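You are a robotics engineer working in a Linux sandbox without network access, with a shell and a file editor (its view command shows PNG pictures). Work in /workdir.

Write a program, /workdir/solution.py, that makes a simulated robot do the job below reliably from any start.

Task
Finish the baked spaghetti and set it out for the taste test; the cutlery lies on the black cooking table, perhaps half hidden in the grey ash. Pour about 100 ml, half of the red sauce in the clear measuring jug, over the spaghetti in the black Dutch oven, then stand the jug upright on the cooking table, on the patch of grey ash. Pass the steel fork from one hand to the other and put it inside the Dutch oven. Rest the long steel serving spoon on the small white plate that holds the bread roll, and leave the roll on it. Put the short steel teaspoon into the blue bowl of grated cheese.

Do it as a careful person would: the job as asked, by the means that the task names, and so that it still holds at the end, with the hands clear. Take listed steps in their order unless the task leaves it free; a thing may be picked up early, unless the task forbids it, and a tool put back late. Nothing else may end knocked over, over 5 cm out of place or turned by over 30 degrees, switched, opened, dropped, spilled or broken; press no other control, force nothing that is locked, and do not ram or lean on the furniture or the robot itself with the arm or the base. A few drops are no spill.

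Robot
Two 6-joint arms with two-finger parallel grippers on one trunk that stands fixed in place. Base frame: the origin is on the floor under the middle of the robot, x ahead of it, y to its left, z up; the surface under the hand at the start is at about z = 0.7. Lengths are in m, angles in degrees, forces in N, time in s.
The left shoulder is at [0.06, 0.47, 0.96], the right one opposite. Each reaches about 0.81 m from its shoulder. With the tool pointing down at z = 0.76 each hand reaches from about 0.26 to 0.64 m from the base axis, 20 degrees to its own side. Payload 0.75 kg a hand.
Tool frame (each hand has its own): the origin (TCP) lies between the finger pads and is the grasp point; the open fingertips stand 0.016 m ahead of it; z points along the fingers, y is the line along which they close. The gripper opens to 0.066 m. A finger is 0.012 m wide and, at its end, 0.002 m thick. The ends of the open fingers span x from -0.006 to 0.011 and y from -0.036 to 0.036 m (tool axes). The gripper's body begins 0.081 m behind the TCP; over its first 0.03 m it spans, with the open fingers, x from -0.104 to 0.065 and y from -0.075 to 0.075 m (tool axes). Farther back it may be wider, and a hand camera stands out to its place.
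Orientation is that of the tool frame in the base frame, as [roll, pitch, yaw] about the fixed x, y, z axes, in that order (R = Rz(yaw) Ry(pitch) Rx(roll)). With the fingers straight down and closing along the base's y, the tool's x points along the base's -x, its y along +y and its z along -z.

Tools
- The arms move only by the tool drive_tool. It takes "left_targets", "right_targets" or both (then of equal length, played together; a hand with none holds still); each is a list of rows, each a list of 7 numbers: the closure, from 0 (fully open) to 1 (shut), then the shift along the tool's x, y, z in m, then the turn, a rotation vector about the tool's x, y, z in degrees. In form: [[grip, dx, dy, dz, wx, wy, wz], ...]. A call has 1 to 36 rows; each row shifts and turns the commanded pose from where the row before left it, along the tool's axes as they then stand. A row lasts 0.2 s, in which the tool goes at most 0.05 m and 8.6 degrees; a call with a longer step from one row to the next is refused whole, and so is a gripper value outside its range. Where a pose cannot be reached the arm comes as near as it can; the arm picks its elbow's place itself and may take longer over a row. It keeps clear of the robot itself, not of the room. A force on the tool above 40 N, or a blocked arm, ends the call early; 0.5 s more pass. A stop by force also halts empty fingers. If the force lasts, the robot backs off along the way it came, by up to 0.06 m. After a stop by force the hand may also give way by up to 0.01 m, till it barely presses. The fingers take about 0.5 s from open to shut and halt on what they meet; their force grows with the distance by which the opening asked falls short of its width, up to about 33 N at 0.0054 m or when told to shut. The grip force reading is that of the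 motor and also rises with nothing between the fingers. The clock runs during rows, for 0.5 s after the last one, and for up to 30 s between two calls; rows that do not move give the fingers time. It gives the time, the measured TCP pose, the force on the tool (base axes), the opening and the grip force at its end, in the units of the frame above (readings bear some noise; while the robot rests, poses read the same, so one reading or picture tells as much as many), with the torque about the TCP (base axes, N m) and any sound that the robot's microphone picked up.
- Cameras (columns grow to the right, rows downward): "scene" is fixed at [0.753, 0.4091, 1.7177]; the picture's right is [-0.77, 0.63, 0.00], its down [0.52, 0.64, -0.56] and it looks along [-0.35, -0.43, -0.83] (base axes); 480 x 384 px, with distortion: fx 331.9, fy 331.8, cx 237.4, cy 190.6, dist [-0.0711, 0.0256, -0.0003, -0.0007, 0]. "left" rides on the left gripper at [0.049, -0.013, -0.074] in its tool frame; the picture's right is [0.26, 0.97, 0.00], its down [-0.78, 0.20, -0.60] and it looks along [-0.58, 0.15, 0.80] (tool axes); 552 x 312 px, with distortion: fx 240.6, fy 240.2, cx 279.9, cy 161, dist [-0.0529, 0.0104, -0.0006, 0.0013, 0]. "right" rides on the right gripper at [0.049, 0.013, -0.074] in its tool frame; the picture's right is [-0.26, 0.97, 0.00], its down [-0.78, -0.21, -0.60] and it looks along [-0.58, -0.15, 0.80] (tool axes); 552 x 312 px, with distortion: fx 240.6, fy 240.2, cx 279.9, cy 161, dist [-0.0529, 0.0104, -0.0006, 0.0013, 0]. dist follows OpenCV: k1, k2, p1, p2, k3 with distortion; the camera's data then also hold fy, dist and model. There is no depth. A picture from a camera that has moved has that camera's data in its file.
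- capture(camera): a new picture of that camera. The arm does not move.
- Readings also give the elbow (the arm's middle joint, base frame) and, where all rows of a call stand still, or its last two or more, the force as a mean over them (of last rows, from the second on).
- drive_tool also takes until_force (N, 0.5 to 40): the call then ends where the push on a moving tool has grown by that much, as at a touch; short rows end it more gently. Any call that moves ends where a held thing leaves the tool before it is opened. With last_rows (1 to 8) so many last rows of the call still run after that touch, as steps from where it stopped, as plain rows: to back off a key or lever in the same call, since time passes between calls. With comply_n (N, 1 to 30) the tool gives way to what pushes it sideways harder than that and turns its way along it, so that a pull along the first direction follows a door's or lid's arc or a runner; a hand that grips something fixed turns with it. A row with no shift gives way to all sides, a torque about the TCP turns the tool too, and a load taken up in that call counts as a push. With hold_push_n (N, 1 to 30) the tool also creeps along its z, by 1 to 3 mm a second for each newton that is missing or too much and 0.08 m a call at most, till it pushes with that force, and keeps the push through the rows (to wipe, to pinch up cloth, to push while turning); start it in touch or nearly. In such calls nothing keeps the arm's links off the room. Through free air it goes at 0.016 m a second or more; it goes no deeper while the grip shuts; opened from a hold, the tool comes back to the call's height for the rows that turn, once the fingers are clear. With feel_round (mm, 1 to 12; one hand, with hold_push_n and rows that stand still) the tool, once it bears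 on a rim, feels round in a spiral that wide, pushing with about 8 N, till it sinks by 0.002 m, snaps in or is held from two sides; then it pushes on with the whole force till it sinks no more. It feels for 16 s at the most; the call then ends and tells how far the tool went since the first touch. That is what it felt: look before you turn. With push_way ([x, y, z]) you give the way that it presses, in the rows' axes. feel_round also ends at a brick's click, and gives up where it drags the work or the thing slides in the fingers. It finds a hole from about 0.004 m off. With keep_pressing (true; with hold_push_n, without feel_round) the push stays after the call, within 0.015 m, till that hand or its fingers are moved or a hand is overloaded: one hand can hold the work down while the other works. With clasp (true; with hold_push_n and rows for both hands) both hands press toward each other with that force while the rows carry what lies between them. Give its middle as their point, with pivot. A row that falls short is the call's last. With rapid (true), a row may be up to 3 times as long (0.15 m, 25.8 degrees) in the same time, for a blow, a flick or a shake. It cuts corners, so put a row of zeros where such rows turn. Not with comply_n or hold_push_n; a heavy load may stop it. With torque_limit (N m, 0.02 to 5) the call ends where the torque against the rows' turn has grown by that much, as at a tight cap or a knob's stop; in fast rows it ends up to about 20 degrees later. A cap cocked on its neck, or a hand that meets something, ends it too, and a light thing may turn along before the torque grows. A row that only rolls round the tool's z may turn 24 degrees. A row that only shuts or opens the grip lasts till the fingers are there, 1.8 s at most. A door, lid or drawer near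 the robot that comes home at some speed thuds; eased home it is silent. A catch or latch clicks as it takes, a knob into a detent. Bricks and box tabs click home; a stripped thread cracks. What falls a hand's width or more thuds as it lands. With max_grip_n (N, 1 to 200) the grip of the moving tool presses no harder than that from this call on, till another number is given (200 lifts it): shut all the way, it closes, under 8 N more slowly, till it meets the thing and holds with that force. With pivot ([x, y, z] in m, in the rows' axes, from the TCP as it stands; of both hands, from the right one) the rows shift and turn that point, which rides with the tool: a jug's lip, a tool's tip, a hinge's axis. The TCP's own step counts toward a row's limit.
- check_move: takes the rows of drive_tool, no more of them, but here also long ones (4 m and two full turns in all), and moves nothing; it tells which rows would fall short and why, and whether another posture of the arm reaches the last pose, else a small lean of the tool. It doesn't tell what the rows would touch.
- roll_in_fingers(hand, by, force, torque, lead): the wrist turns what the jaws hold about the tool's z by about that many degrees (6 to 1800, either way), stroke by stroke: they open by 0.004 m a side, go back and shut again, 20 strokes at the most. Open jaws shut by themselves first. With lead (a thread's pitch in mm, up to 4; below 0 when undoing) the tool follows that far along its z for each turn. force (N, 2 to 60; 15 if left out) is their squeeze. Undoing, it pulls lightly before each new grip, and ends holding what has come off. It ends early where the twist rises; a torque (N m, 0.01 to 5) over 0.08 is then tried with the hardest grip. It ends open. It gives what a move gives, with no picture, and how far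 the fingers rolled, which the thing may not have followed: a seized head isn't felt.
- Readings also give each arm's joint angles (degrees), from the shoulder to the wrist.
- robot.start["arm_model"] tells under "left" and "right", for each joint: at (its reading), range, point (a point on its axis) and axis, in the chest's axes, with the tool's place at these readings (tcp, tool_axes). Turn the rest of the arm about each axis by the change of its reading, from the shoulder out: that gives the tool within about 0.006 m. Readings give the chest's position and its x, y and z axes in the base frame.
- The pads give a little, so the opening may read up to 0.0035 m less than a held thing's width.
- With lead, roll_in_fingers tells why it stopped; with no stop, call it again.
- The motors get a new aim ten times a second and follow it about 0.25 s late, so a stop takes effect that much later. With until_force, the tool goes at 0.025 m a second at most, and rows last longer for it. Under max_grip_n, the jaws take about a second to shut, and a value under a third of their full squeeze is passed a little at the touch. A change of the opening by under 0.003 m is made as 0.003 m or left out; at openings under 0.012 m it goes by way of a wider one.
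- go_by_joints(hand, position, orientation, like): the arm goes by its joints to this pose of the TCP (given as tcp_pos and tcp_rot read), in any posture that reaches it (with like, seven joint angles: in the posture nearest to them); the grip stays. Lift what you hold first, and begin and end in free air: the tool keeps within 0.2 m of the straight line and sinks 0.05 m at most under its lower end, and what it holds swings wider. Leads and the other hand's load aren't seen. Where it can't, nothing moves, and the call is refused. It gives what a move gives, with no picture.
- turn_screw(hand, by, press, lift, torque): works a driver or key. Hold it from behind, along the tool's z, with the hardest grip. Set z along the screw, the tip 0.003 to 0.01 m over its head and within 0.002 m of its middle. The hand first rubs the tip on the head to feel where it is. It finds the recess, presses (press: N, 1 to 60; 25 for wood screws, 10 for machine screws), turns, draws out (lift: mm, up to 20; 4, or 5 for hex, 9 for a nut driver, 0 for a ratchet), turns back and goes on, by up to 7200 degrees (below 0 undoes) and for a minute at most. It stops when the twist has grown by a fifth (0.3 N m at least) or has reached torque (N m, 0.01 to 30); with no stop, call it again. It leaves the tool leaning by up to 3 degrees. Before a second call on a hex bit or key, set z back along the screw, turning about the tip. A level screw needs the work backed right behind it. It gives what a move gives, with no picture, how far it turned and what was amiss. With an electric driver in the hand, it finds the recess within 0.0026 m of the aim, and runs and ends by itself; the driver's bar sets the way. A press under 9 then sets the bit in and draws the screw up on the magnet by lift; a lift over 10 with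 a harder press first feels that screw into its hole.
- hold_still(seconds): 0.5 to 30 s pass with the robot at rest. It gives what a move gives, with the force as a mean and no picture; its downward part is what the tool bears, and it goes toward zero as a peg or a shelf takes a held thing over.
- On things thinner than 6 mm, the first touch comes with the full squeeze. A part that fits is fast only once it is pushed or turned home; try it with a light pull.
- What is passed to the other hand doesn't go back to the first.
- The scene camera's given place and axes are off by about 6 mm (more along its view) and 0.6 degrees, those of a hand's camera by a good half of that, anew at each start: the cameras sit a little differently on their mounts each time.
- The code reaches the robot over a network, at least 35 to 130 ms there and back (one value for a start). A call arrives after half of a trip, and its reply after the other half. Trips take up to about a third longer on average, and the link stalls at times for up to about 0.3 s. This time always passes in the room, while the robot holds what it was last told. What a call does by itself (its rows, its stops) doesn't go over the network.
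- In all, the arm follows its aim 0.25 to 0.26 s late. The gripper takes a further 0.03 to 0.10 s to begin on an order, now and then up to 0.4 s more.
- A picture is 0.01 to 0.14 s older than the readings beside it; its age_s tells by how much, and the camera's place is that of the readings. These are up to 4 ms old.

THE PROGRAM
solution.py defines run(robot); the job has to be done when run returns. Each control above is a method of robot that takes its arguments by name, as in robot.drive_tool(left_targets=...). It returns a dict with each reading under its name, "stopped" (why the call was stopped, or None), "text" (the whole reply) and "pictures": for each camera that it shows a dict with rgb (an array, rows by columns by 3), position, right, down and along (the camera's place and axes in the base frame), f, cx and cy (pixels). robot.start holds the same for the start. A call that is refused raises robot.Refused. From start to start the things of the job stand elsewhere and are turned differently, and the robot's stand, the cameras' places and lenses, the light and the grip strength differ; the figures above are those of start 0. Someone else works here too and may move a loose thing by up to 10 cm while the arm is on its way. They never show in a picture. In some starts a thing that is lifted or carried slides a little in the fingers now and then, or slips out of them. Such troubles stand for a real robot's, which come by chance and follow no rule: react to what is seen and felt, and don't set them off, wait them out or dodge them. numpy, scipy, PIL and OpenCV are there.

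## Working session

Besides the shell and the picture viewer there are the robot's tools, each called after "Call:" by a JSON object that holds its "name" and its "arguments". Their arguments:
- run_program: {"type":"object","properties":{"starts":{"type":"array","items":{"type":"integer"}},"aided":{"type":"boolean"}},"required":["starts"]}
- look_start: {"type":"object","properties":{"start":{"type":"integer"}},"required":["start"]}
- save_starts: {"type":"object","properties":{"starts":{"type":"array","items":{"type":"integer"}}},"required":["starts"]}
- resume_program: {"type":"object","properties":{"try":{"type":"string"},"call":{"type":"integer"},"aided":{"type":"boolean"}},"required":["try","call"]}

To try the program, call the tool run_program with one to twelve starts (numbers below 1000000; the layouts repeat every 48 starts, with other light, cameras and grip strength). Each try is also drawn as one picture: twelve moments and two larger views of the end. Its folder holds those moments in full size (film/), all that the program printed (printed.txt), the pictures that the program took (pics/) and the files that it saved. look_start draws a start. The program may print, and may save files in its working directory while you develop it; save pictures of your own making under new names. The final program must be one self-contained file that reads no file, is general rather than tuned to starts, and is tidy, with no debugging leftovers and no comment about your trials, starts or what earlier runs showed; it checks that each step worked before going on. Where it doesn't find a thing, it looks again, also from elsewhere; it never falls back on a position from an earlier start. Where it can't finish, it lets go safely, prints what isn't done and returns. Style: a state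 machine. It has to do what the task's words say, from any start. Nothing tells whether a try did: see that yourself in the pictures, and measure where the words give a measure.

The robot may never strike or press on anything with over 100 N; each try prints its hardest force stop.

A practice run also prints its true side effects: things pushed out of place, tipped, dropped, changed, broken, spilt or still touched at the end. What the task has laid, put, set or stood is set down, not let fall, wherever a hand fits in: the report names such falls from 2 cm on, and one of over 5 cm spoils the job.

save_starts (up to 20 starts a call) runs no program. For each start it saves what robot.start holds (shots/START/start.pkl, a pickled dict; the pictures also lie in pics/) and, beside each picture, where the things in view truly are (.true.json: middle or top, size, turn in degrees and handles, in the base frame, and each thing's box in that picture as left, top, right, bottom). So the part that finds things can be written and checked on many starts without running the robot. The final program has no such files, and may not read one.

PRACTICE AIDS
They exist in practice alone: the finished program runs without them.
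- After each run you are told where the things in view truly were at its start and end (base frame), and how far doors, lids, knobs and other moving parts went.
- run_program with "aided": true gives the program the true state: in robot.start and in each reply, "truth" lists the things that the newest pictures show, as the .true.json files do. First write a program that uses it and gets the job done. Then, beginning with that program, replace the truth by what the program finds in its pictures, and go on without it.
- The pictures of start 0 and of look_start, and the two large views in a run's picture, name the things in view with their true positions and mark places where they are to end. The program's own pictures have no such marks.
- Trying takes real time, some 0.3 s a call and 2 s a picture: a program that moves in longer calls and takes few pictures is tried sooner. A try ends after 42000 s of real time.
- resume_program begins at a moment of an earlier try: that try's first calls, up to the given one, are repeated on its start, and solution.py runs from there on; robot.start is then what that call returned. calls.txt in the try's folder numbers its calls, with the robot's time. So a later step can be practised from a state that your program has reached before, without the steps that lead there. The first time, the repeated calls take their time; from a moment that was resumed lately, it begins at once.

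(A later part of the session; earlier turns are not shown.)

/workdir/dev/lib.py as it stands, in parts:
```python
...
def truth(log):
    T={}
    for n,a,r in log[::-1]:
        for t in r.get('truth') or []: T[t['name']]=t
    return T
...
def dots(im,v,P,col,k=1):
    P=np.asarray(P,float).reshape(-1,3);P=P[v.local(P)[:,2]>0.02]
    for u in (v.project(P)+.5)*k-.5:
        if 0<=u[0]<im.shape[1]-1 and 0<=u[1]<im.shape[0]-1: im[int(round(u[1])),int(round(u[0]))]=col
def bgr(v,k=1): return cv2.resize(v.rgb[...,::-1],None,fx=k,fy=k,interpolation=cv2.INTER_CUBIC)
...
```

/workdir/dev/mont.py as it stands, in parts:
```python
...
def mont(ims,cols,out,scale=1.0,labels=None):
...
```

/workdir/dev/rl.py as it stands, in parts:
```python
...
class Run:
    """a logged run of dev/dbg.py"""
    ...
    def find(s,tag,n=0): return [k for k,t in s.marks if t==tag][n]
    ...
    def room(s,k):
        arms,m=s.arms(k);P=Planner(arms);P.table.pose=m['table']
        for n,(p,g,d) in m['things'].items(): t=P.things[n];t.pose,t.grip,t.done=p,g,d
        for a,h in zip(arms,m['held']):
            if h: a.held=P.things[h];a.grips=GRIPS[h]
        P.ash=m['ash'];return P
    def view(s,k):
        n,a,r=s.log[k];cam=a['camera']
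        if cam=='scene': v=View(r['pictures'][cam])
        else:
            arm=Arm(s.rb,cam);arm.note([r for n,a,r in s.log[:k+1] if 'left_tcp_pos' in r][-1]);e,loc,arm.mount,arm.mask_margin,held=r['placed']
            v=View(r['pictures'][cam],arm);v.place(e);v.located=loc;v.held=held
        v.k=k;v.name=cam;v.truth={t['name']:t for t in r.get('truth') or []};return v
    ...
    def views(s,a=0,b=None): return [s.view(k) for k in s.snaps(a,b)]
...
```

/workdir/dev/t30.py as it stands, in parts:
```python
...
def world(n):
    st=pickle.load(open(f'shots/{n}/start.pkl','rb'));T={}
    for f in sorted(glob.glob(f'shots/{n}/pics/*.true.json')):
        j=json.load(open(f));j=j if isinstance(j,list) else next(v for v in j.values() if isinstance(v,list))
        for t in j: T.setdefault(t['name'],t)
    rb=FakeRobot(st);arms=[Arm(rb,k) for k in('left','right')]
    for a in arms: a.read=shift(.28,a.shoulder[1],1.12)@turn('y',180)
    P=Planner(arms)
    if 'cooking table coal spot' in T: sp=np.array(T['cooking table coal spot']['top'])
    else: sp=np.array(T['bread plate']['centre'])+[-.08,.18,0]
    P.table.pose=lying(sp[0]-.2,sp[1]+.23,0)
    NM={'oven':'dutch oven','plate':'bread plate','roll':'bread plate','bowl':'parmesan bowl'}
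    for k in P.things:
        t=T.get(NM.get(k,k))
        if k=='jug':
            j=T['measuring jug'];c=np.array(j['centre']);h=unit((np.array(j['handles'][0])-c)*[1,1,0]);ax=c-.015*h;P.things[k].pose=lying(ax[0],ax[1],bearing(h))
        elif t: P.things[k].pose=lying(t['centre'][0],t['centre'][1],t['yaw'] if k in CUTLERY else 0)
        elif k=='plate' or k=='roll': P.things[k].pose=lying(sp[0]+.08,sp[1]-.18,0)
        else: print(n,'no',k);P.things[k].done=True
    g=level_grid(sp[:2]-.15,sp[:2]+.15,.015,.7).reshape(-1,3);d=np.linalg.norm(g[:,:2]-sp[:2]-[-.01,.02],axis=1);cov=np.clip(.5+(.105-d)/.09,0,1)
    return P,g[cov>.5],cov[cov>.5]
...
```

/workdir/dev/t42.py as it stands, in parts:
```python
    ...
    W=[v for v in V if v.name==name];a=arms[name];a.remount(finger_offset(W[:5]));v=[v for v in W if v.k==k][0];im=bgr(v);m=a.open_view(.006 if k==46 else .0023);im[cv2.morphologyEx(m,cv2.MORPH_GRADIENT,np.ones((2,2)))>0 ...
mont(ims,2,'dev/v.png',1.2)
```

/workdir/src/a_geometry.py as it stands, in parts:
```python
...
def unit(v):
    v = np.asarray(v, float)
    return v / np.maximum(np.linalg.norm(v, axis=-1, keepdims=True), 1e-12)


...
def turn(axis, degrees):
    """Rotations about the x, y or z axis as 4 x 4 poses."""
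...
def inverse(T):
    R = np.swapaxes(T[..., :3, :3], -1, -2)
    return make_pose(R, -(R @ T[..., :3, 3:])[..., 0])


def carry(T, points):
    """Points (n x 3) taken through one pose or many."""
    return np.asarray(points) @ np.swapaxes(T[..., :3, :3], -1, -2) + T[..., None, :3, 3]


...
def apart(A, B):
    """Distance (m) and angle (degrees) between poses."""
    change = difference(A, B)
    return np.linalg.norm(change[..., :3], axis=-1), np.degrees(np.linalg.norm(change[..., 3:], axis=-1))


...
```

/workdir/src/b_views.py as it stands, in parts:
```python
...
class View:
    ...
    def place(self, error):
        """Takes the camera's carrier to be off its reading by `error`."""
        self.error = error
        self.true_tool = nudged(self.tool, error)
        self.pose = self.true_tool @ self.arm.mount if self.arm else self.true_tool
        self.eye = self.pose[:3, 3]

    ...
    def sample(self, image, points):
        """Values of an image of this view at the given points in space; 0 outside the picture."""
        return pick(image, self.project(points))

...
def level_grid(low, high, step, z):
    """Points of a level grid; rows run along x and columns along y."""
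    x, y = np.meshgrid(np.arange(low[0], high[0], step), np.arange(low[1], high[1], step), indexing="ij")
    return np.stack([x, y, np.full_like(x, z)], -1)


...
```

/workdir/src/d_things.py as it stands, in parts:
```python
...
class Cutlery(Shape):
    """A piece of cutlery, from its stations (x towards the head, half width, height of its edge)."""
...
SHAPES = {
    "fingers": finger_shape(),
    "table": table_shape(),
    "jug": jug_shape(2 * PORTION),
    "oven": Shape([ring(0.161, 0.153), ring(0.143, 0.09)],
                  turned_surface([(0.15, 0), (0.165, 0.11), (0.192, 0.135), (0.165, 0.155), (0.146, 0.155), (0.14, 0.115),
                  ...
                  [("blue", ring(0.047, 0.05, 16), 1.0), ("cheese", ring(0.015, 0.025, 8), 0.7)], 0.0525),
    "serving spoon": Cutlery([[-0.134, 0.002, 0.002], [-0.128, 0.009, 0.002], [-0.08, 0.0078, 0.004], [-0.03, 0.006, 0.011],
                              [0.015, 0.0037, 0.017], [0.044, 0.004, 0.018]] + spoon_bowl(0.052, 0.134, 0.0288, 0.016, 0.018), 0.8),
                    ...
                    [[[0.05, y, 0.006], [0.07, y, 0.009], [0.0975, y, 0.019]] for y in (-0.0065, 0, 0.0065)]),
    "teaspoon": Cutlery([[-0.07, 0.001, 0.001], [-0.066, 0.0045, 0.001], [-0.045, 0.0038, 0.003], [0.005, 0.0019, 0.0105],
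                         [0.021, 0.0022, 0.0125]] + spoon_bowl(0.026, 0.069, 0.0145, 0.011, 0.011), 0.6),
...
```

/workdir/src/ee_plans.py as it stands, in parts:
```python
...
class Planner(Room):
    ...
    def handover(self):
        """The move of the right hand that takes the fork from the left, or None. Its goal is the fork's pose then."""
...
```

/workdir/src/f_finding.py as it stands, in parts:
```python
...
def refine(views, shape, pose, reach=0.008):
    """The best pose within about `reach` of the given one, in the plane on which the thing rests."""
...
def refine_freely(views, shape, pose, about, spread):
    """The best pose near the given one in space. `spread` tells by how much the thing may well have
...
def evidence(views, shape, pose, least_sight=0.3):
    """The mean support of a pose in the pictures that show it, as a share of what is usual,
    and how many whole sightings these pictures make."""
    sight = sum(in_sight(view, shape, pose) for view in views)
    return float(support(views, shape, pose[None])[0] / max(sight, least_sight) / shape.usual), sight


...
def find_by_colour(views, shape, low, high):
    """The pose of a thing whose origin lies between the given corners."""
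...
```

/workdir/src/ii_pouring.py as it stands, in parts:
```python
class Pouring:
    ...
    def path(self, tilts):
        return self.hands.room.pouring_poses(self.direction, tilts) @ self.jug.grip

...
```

```bash
cd /workdir && export OMP_NUM_THREADS=1 OPENBLAS_NUM_THREADS=1; python3 - <<'E'
import sys; sys.path.insert(0,'dev')
from rl import *
H=Cutlery([[-0.0975, 0.002, 0.002], [-0.093, 0.0052, 0.002], [-0.045, 0.0046, 0.006]],.7)
for run in ('019_start0','019_start23','019_start36','019_start12','019_start3'):
    R=Run(run);a=R.find('>pass_fork',-1);P=R.room(a);mv=P.handover()
    V=R.views(a,a+40);G=V[0].true_tool;E=G@inverse(P.left.held.grip);V=[v for v in V if v.name=='right'][:4];o=[]
    T=V[3].true_tool
    b=R.find('>lay_fork');w=[v for v in R.views(b,b+12) if v.name=='right'][0];t=w.truth['fork']
    true=carry(inverse(w.true_tool),t['handles'])[0];hx=np.linalg.norm(np.subtract(t['handles'][0],t['centre']))
    c=carry(inverse(w.true_tool),[t['centre']])[0];L=[[-hx,0,.0105]]
    print(run[4:],w.located,'true h',true*1e3,'c',c*1e3,'| believed c',carry(inverse(w.held[1]),[[0,0,.011]])[0]*1e3,'| kin c',carry(inverse(T)@E,[[0,0,.011]])[0]*1e3,end=' | handle fit ')
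    for n in (1,2,3):
        F=refine_freely(V[:n],H,E,G,(0.005,0.004,0.004,0,2,1));print(carry(inverse(T)@F,[[0,0,.011]])[0]*1e3,end='')
    print()
E
```

```text
start0 False true h [19.4 -0.3 -3. ] c [47.2 -0.3 -0.5] | believed c [45.9  0.   4.6] | kin c [50.   2.7  4.6] | handle fit [44.3  0.4  7.9][47.6 -0.6  6.7][47.5 -0.3  5. ]
start23 False true h [22.7 -3.5 -7.6] c [50.9 -2.7 -3.6] | believed c [44.3  0.   3.6] | kin c [56.1  0.7 -1.9] | handle fit [60.4  3.3  0. ][57.4  2.8  3. ][59.2  2.2  2. ]
start36 False true h [34.3 -3.9 -1.7] c [60.8 -2.8  4.8] | believed c [54.   0.   5.4] | kin c [67.7  0.9  7.6] | handle fit [72.9  2.  19.7][75.   2.5  4.7][75.8  2.3  3.3]
start12 False true h [23.8  3.9 -9.8] c [51.4  3.  -8.5] | believed c [44.2  0.   4.9] | kin c [55.2  1.3 -3.4] | handle fit [49.3 -0.8  3.9][52.7 -0.7  5.5][52.8 -0.4  4.2]
start3 False true h [22.  -0.1 -5. ] c [49.5 -0.6 -4.4] | believed c [45.2  0.   5. ] | kin c [53.1  2.2 -0.2] | handle fit [52.6  2.2  4.7][54.2  2.2  4.5][55.7  2.2 -2.9]
```

```bash
cd /workdir && export OMP_NUM_THREADS=1 OPENBLAS_NUM_THREADS=1; python3 - <<'E'
import sys; sys.path.insert(0,'dev')
from rl import *
ims=[]
for run in ('019_start0','019_start23','019_start36','019_start12','019_start3','019_start18'):
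    R=Run(run);V=[v for v in R.views(0,R.find('<survey')) if v.name=='left'];T=truth(R.log);s=np.array(T['cooking table coal spot']['top'])
    g=level_grid(s[:2]-.2,s[:2]+.2,.001,.704);w=[v.sample(v.open_view,g)*unit(v.eye-g)[...,2]**8 for v in V]
    im=(sum(v.sample(v.rgb,g)*x[...,None] for v,x in zip(V,w))/(sum(w)[...,None]+1e-6)).astype(np.uint8)[...,::-1].copy()
    px=lambda p:tuple(((np.array(p[:2])-s[:2]+.2)*1e3).astype(int)[::-1].tolist())
    m=[r for n,a,r in R.log if n=='mark'][-1];sp,cv=m['ash']
    for p,c in zip(sp,cv): cv2.circle(im,px(p),1,(0,255,0) if c>.9 else (0,160,255),-1)
    cv2.drawMarker(im,px(s),(255,0,255),0,16,2);cv2.circle(im,px(m['things']['jug'][0][:3,3]),49,(0,0,255),1);ims.append(im)
    w=(cv-.5)**2;print(run,'centroid-spot',((sp*w[:,None]).sum(0)/w.sum()-s)[:2]*1e3,'max',cv.max().round(2),'table',(m['table'][:3,3]-s)[:2]*1e3)
mont(ims,3,'dev/v.png',1.2)
E
```

```text
019_start0 centroid-spot [-10.4  28.1] max 1.0 table [-204.8  229.9]
019_start23 centroid-spot [-22.1  35.9] max 1.0 table [-212.3  233. ]
019_start36 centroid-spot [-9.2 31.3] max 1.0 table [-211.5  235.6]
019_start12 centroid-spot [-21.5  26.5] max 1.0 table [-200.5  227.8]
019_start3 centroid-spot [-7.6 23.2] max 1.0 table [-195.2  229.3]
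019_start18 centroid-spot [-53.5  21.2] max 0.97 table [-201.5  228. ]
```

View /workdir/dev/v.png

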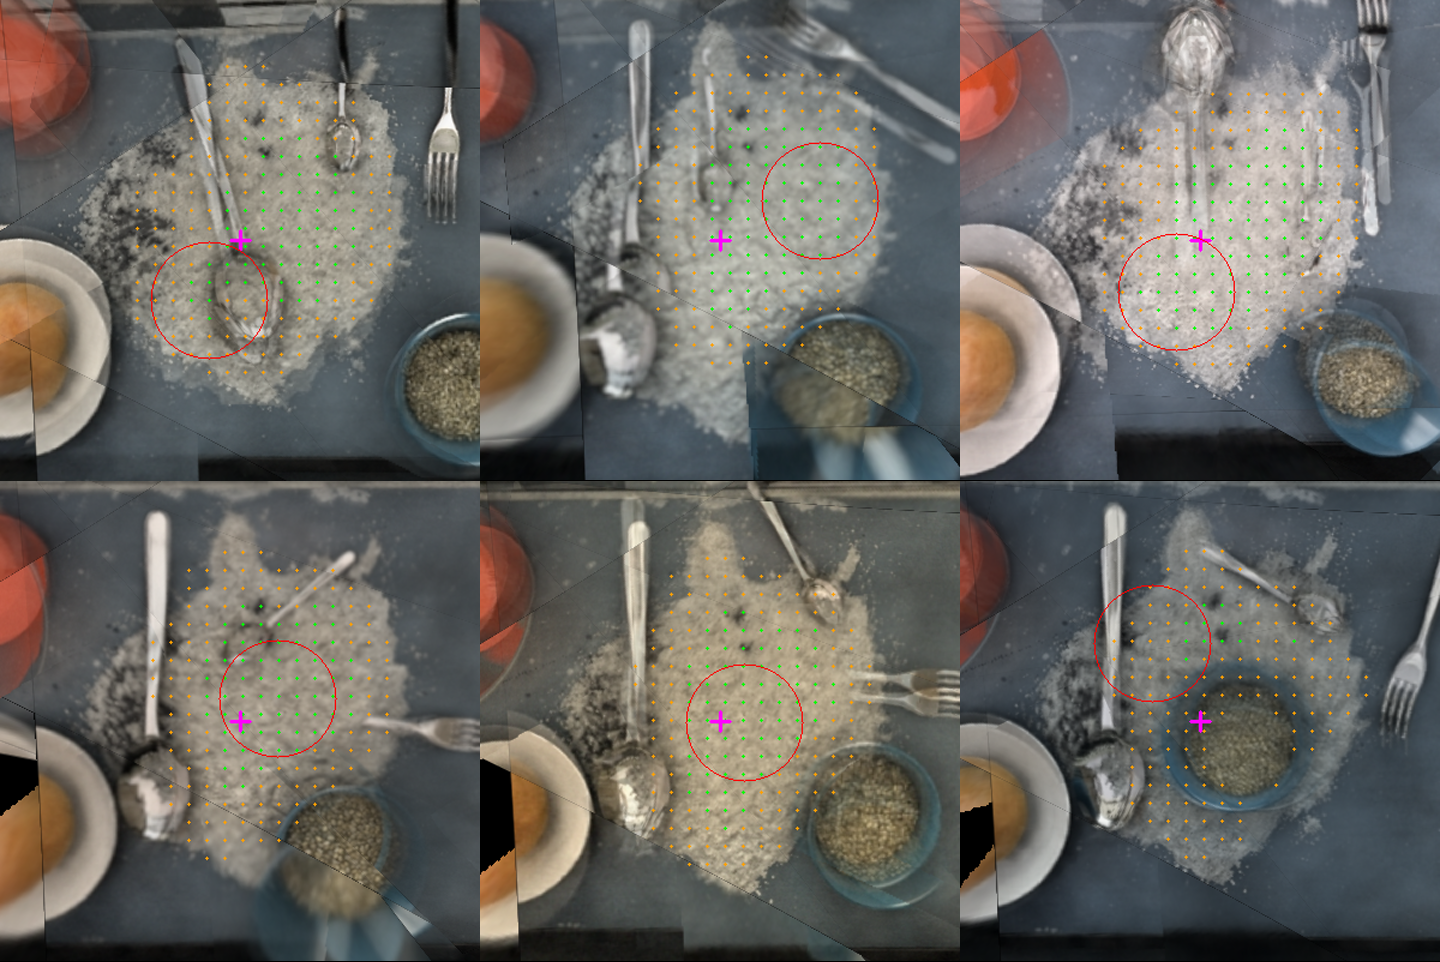

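```bash
cd /workdir && export OMP_NUM_THREADS=1 OPENBLAS_NUM_THREADS=1; python3 - <<'E'
import sys; sys.path.insert(0,'dev')
from rl import *
ims=[];SP=(0.008,0.008,0.005,8,5,8)
for run in ('019_start0','019_start23','019_start36','019_start12','019_start3'):
    R=Run(run);o=[]
    for tag,name in (('<lay_fork','fork'),('<lay_spoon','serving spoon'),('<lay_teaspoon','teaspoon')):
        b=R.find(tag,-1);V=R.views(b-8,b)[-2:];P0=R.log[b][2]['things'][name][0];S=SHAPES[name];t=time.time()
        e=[]
        for n in (1,2):
            F=refine_freely(V[:n],S,P0,P0,SP);e.append(evidence(V[:n],S,F)[0])
            if n==1:
                im=bgr(V[0]);dots(im,V[0],carry(F,S.outline),(0,255,0));ims.append(im);dt=time.time()-t
        nul=[]
        for Q in (P0@turn('z',50),P0@turn('z',180),P0@turn('z',-70)):
            nul.append(evidence(V[:1],S,refine_freely(V[:1],S,Q,Q,SP))[0])
        o.append('%s %.2f %.2f null %s d%.0f sight%.1f %.1fs'%(name[:3],*e,np.round(np.array(nul)*100).astype(int),np.linalg.norm(carry(F,[[0,0,S.height/2]])[0]-V[1].truth[name]['centre'])*1e3,evidence(V[:1],S,F)[1],dt))
    print(run[4:],' | '.join(o))
mont(ims,3,'dev/v.png',0.9)
for run in ('019_start0','019_start23','019_start36','019_start12','019_start3','019_start18'):
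    R=Run(run);E={}
    for k,t in R.marks:
        if t!='<glance':continue
        m=R.log[k][2];v=R.view(k-1);v.place(m['scene'])
        for n in ('oven','plate','roll','bowl','jug'):
            p,g,d=m['things'][n]
            if g is None:
                F=refine([v],SHAPES[n],p,.012);a=find_by_colour([v],SHAPES[n],p[:2,3]-.12,p[:2,3]+.12)
                E.setdefault(n,[]).append((evidence([v],SHAPES[n],F)[0],evidence([v],SHAPES[n],a)[0] if apart(a,F)[0]>.025 else 0))
    print(run[4:],*['%s %.2f/%.2f alt %.2f ratio %.2f'%(n,np.min(e,0)[0],np.median(e,0)[0],np.max(e,0)[1],max(b/max(a,.01) for a,b in e)) for n,e in E.items()],sep=' | ')
E
```

```text
start0 for 0.58 0.44 null [36 23 31] d11 sight1.0 0.1s | ser 1.34 1.23 null [48 57 19] d6 sight1.0 0.1s | tea 1.45 1.45 null [ 53 100  34] d6 sight1.0 0.1s
start23 for 0.43 0.49 null [10 29 28] d2 sight1.0 0.1s | ser 1.07 1.12 null [54 60 34] d10 sight1.0 0.1s | tea 1.54 1.33 null [69 84 40] d12 sight1.0 0.1s
start36 for 0.46 0.48 null [16 37 14] d10 sight1.0 0.1s | ser 1.10 1.10 null [70 53 30] d11 sight1.0 0.1s | tea 1.34 1.63 null [53 83 40] d13 sight1.0 0.1s
start12 for 0.61 0.46 null [32 32 26] d6 sight1.0 0.2s | ser 1.20 1.22 null [102  59  19] d4 sight1.0 0.1s | tea 1.74 1.29 null [ 42 107  64] d2 sight1.0 0.1s
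start3 for 0.56 0.49 null [21 29 20] d6 sight1.0 0.1s | ser 1.41 1.36 null [48 60 22] d4 sight1.0 0.1s | tea 1.82 1.39 null [ 36 108  36] d5 sight1.0 0.1s
start0 | oven 1.00/1.28 alt 0.00 ratio 0.00 | plate 0.38/0.43 alt 0.00 ratio 0.00 | roll 0.59/0.66 alt 1.61 ratio 2.67 | bowl 0.09/0.11 alt 0.00 ratio 0.00 | jug 0.08/0.09 alt 0.41 ratio 4.76
start23 | oven 1.31/1.67 alt 0.00 ratio 0.00 | plate 0.84/1.17 alt 0.00 ratio 0.00 | roll 1.25/1.43 alt 0.00 ratio 0.00 | bowl 0.91/1.03 alt 0.00 ratio 0.00 | jug 0.64/0.65 alt 0.00 ratio 0.00
start36 | oven 1.21/1.66 alt 0.00 ratio 0.00 | plate 0.82/1.06 alt 0.00 ratio 0.00 | roll 1.46/1.57 alt 0.00 ratio 0.00 | bowl 0.55/0.97 alt 0.00 ratio 0.00 | jug 0.36/0.77 alt 0.00 ratio 0.00
start12 | oven 1.11/1.34 alt 0.00 ratio 0.00 | plate 0.83/1.09 alt 0.00 ratio 0.00 | roll 1.49/1.51 alt 0.00 ratio 0.00 | bowl 0.29/0.92 alt 0.16 ratio 0.54 | jug 0.19/0.60 alt 0.00 ratio 0.00
start3 | oven 1.24/1.35 alt 1.47 ratio 1.17 | plate 0.10/0.52 alt 0.09 ratio 0.88 | roll 0.32/0.67 alt 0.73 ratio 1.66 | bowl 0.22/0.70 alt 0.13 ratio 0.61 | jug -0.04/0.44 alt 0.08 ratio 8.22
start18 | oven 1.18/1.34 alt 0.00 ratio 0.00 | plate 0.83/0.87 alt 0.00 ratio 0.00 | roll 1.10/1.13 alt 0.00 ratio 0.00 | bowl 0.73/0.97 alt 0.00 ratio 0.00 | jug 0.06/0.31 alt 0.28 ratio 1.83
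```

View /workdir/dev/v.png

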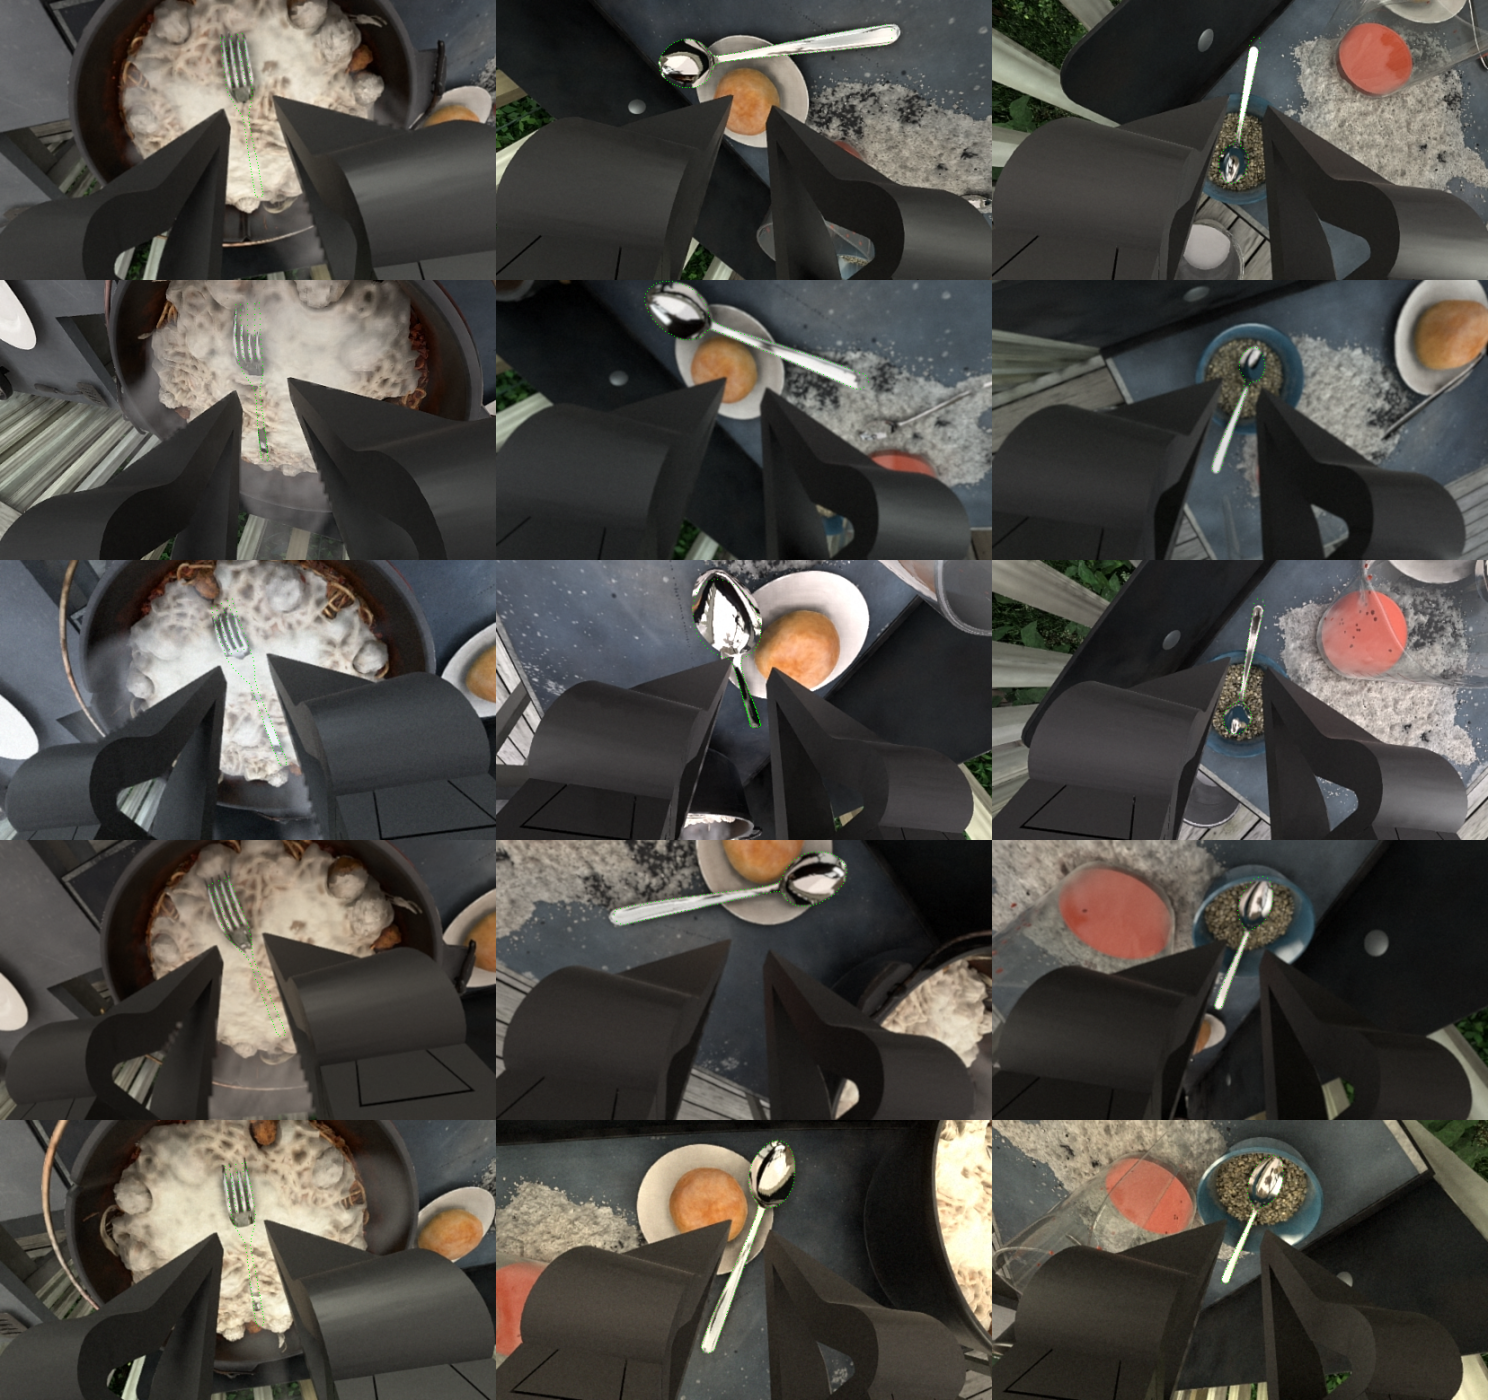

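```bash
cd /workdir; wc -l src/*.py; ls dev runs
```

```text
   108 src/a_geometry.py
   299 src/b_views.py
   270 src/c_arm.py
   236 src/d_things.py
   145 src/e_room.py
   233 src/ee_plans.py
   181 src/f_finding.py
   150 src/g_watch.py
   107 src/h_sauce.py
    13 src/head.py
   118 src/i_handling.py
    44 src/ii_pouring.py
   165 src/j_job.py
  2069 total
dev:
ba_005_start32.pkl
ba_005_start44.pkl
build.sh
c_0.pkl
c_12.pkl
c_13.pkl
c_15.pkl
c_17.pkl
c_18.pkl
c_19.pkl
c_23.pkl
c_28.pkl
c_3.pkl
c_31.pkl
c_33.pkl
c_39.pkl
c_45.pkl
c_47.pkl
c_8.pkl
cache.py
cam.py
cut.pkl
dbg.py
e_012_start0.pkl
e_012_start23.pkl
e_013_start0.pkl
e_013_start12.pkl
ed.py
exp1.py
exp10.py
exp2.py
exp3.py
exp4.py
exp5.py
exp6.py
exp7.py
exp8.py
exp9.py
exp_core.py
h.png
layouts.py
lib.py
m0.png
m1.png
m2.png
m3.png
mont.py
o44.txt
pl.py
quick.py
rec.py
rl.py
round.pkl
t1.py
t10.py
t11.py
t12.py
t13.py
t14.py
t16.py
t17.py
t2.py
t20.py
t21.py
t22.py
t23.py
t24.py
t25.py
t26.py
t27.py
t28.py
t29.py
t3.py
t30.py
t31.py
t32.py
t33.py
t34.py
t35.py
t36.py
t37.py
t38.py
t39.py
t4.py
t40.py
t41.py
t42.py
t5.py
t6.py
t7.py
t8.py
t9.py
tm.py
tmp_exp.py
v.png
v1.png
z.png

runs:
004_start1
005_start32
005_start44
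006_start3
007_start0
007_start15
007_start18
008_start12
008_start13
008_start17
008_start19
008_start23
008_start28
008_start31
008_start33
008_start39
008_start45
008_start47
008_start8
009_start32
010_start1
010_start3
010_start32
011_start12
011_start32
012_start0
012_start23
012_start3
013_start0
013_start12
014_start0
014_start12
014_start23
015_start12
015_start15
015_start28
016_start0
016_start23
016_start3
017_start0
018_start0
018_start3
019_start0
019_start12
019_start18
019_start23
019_start3
019_start36
```

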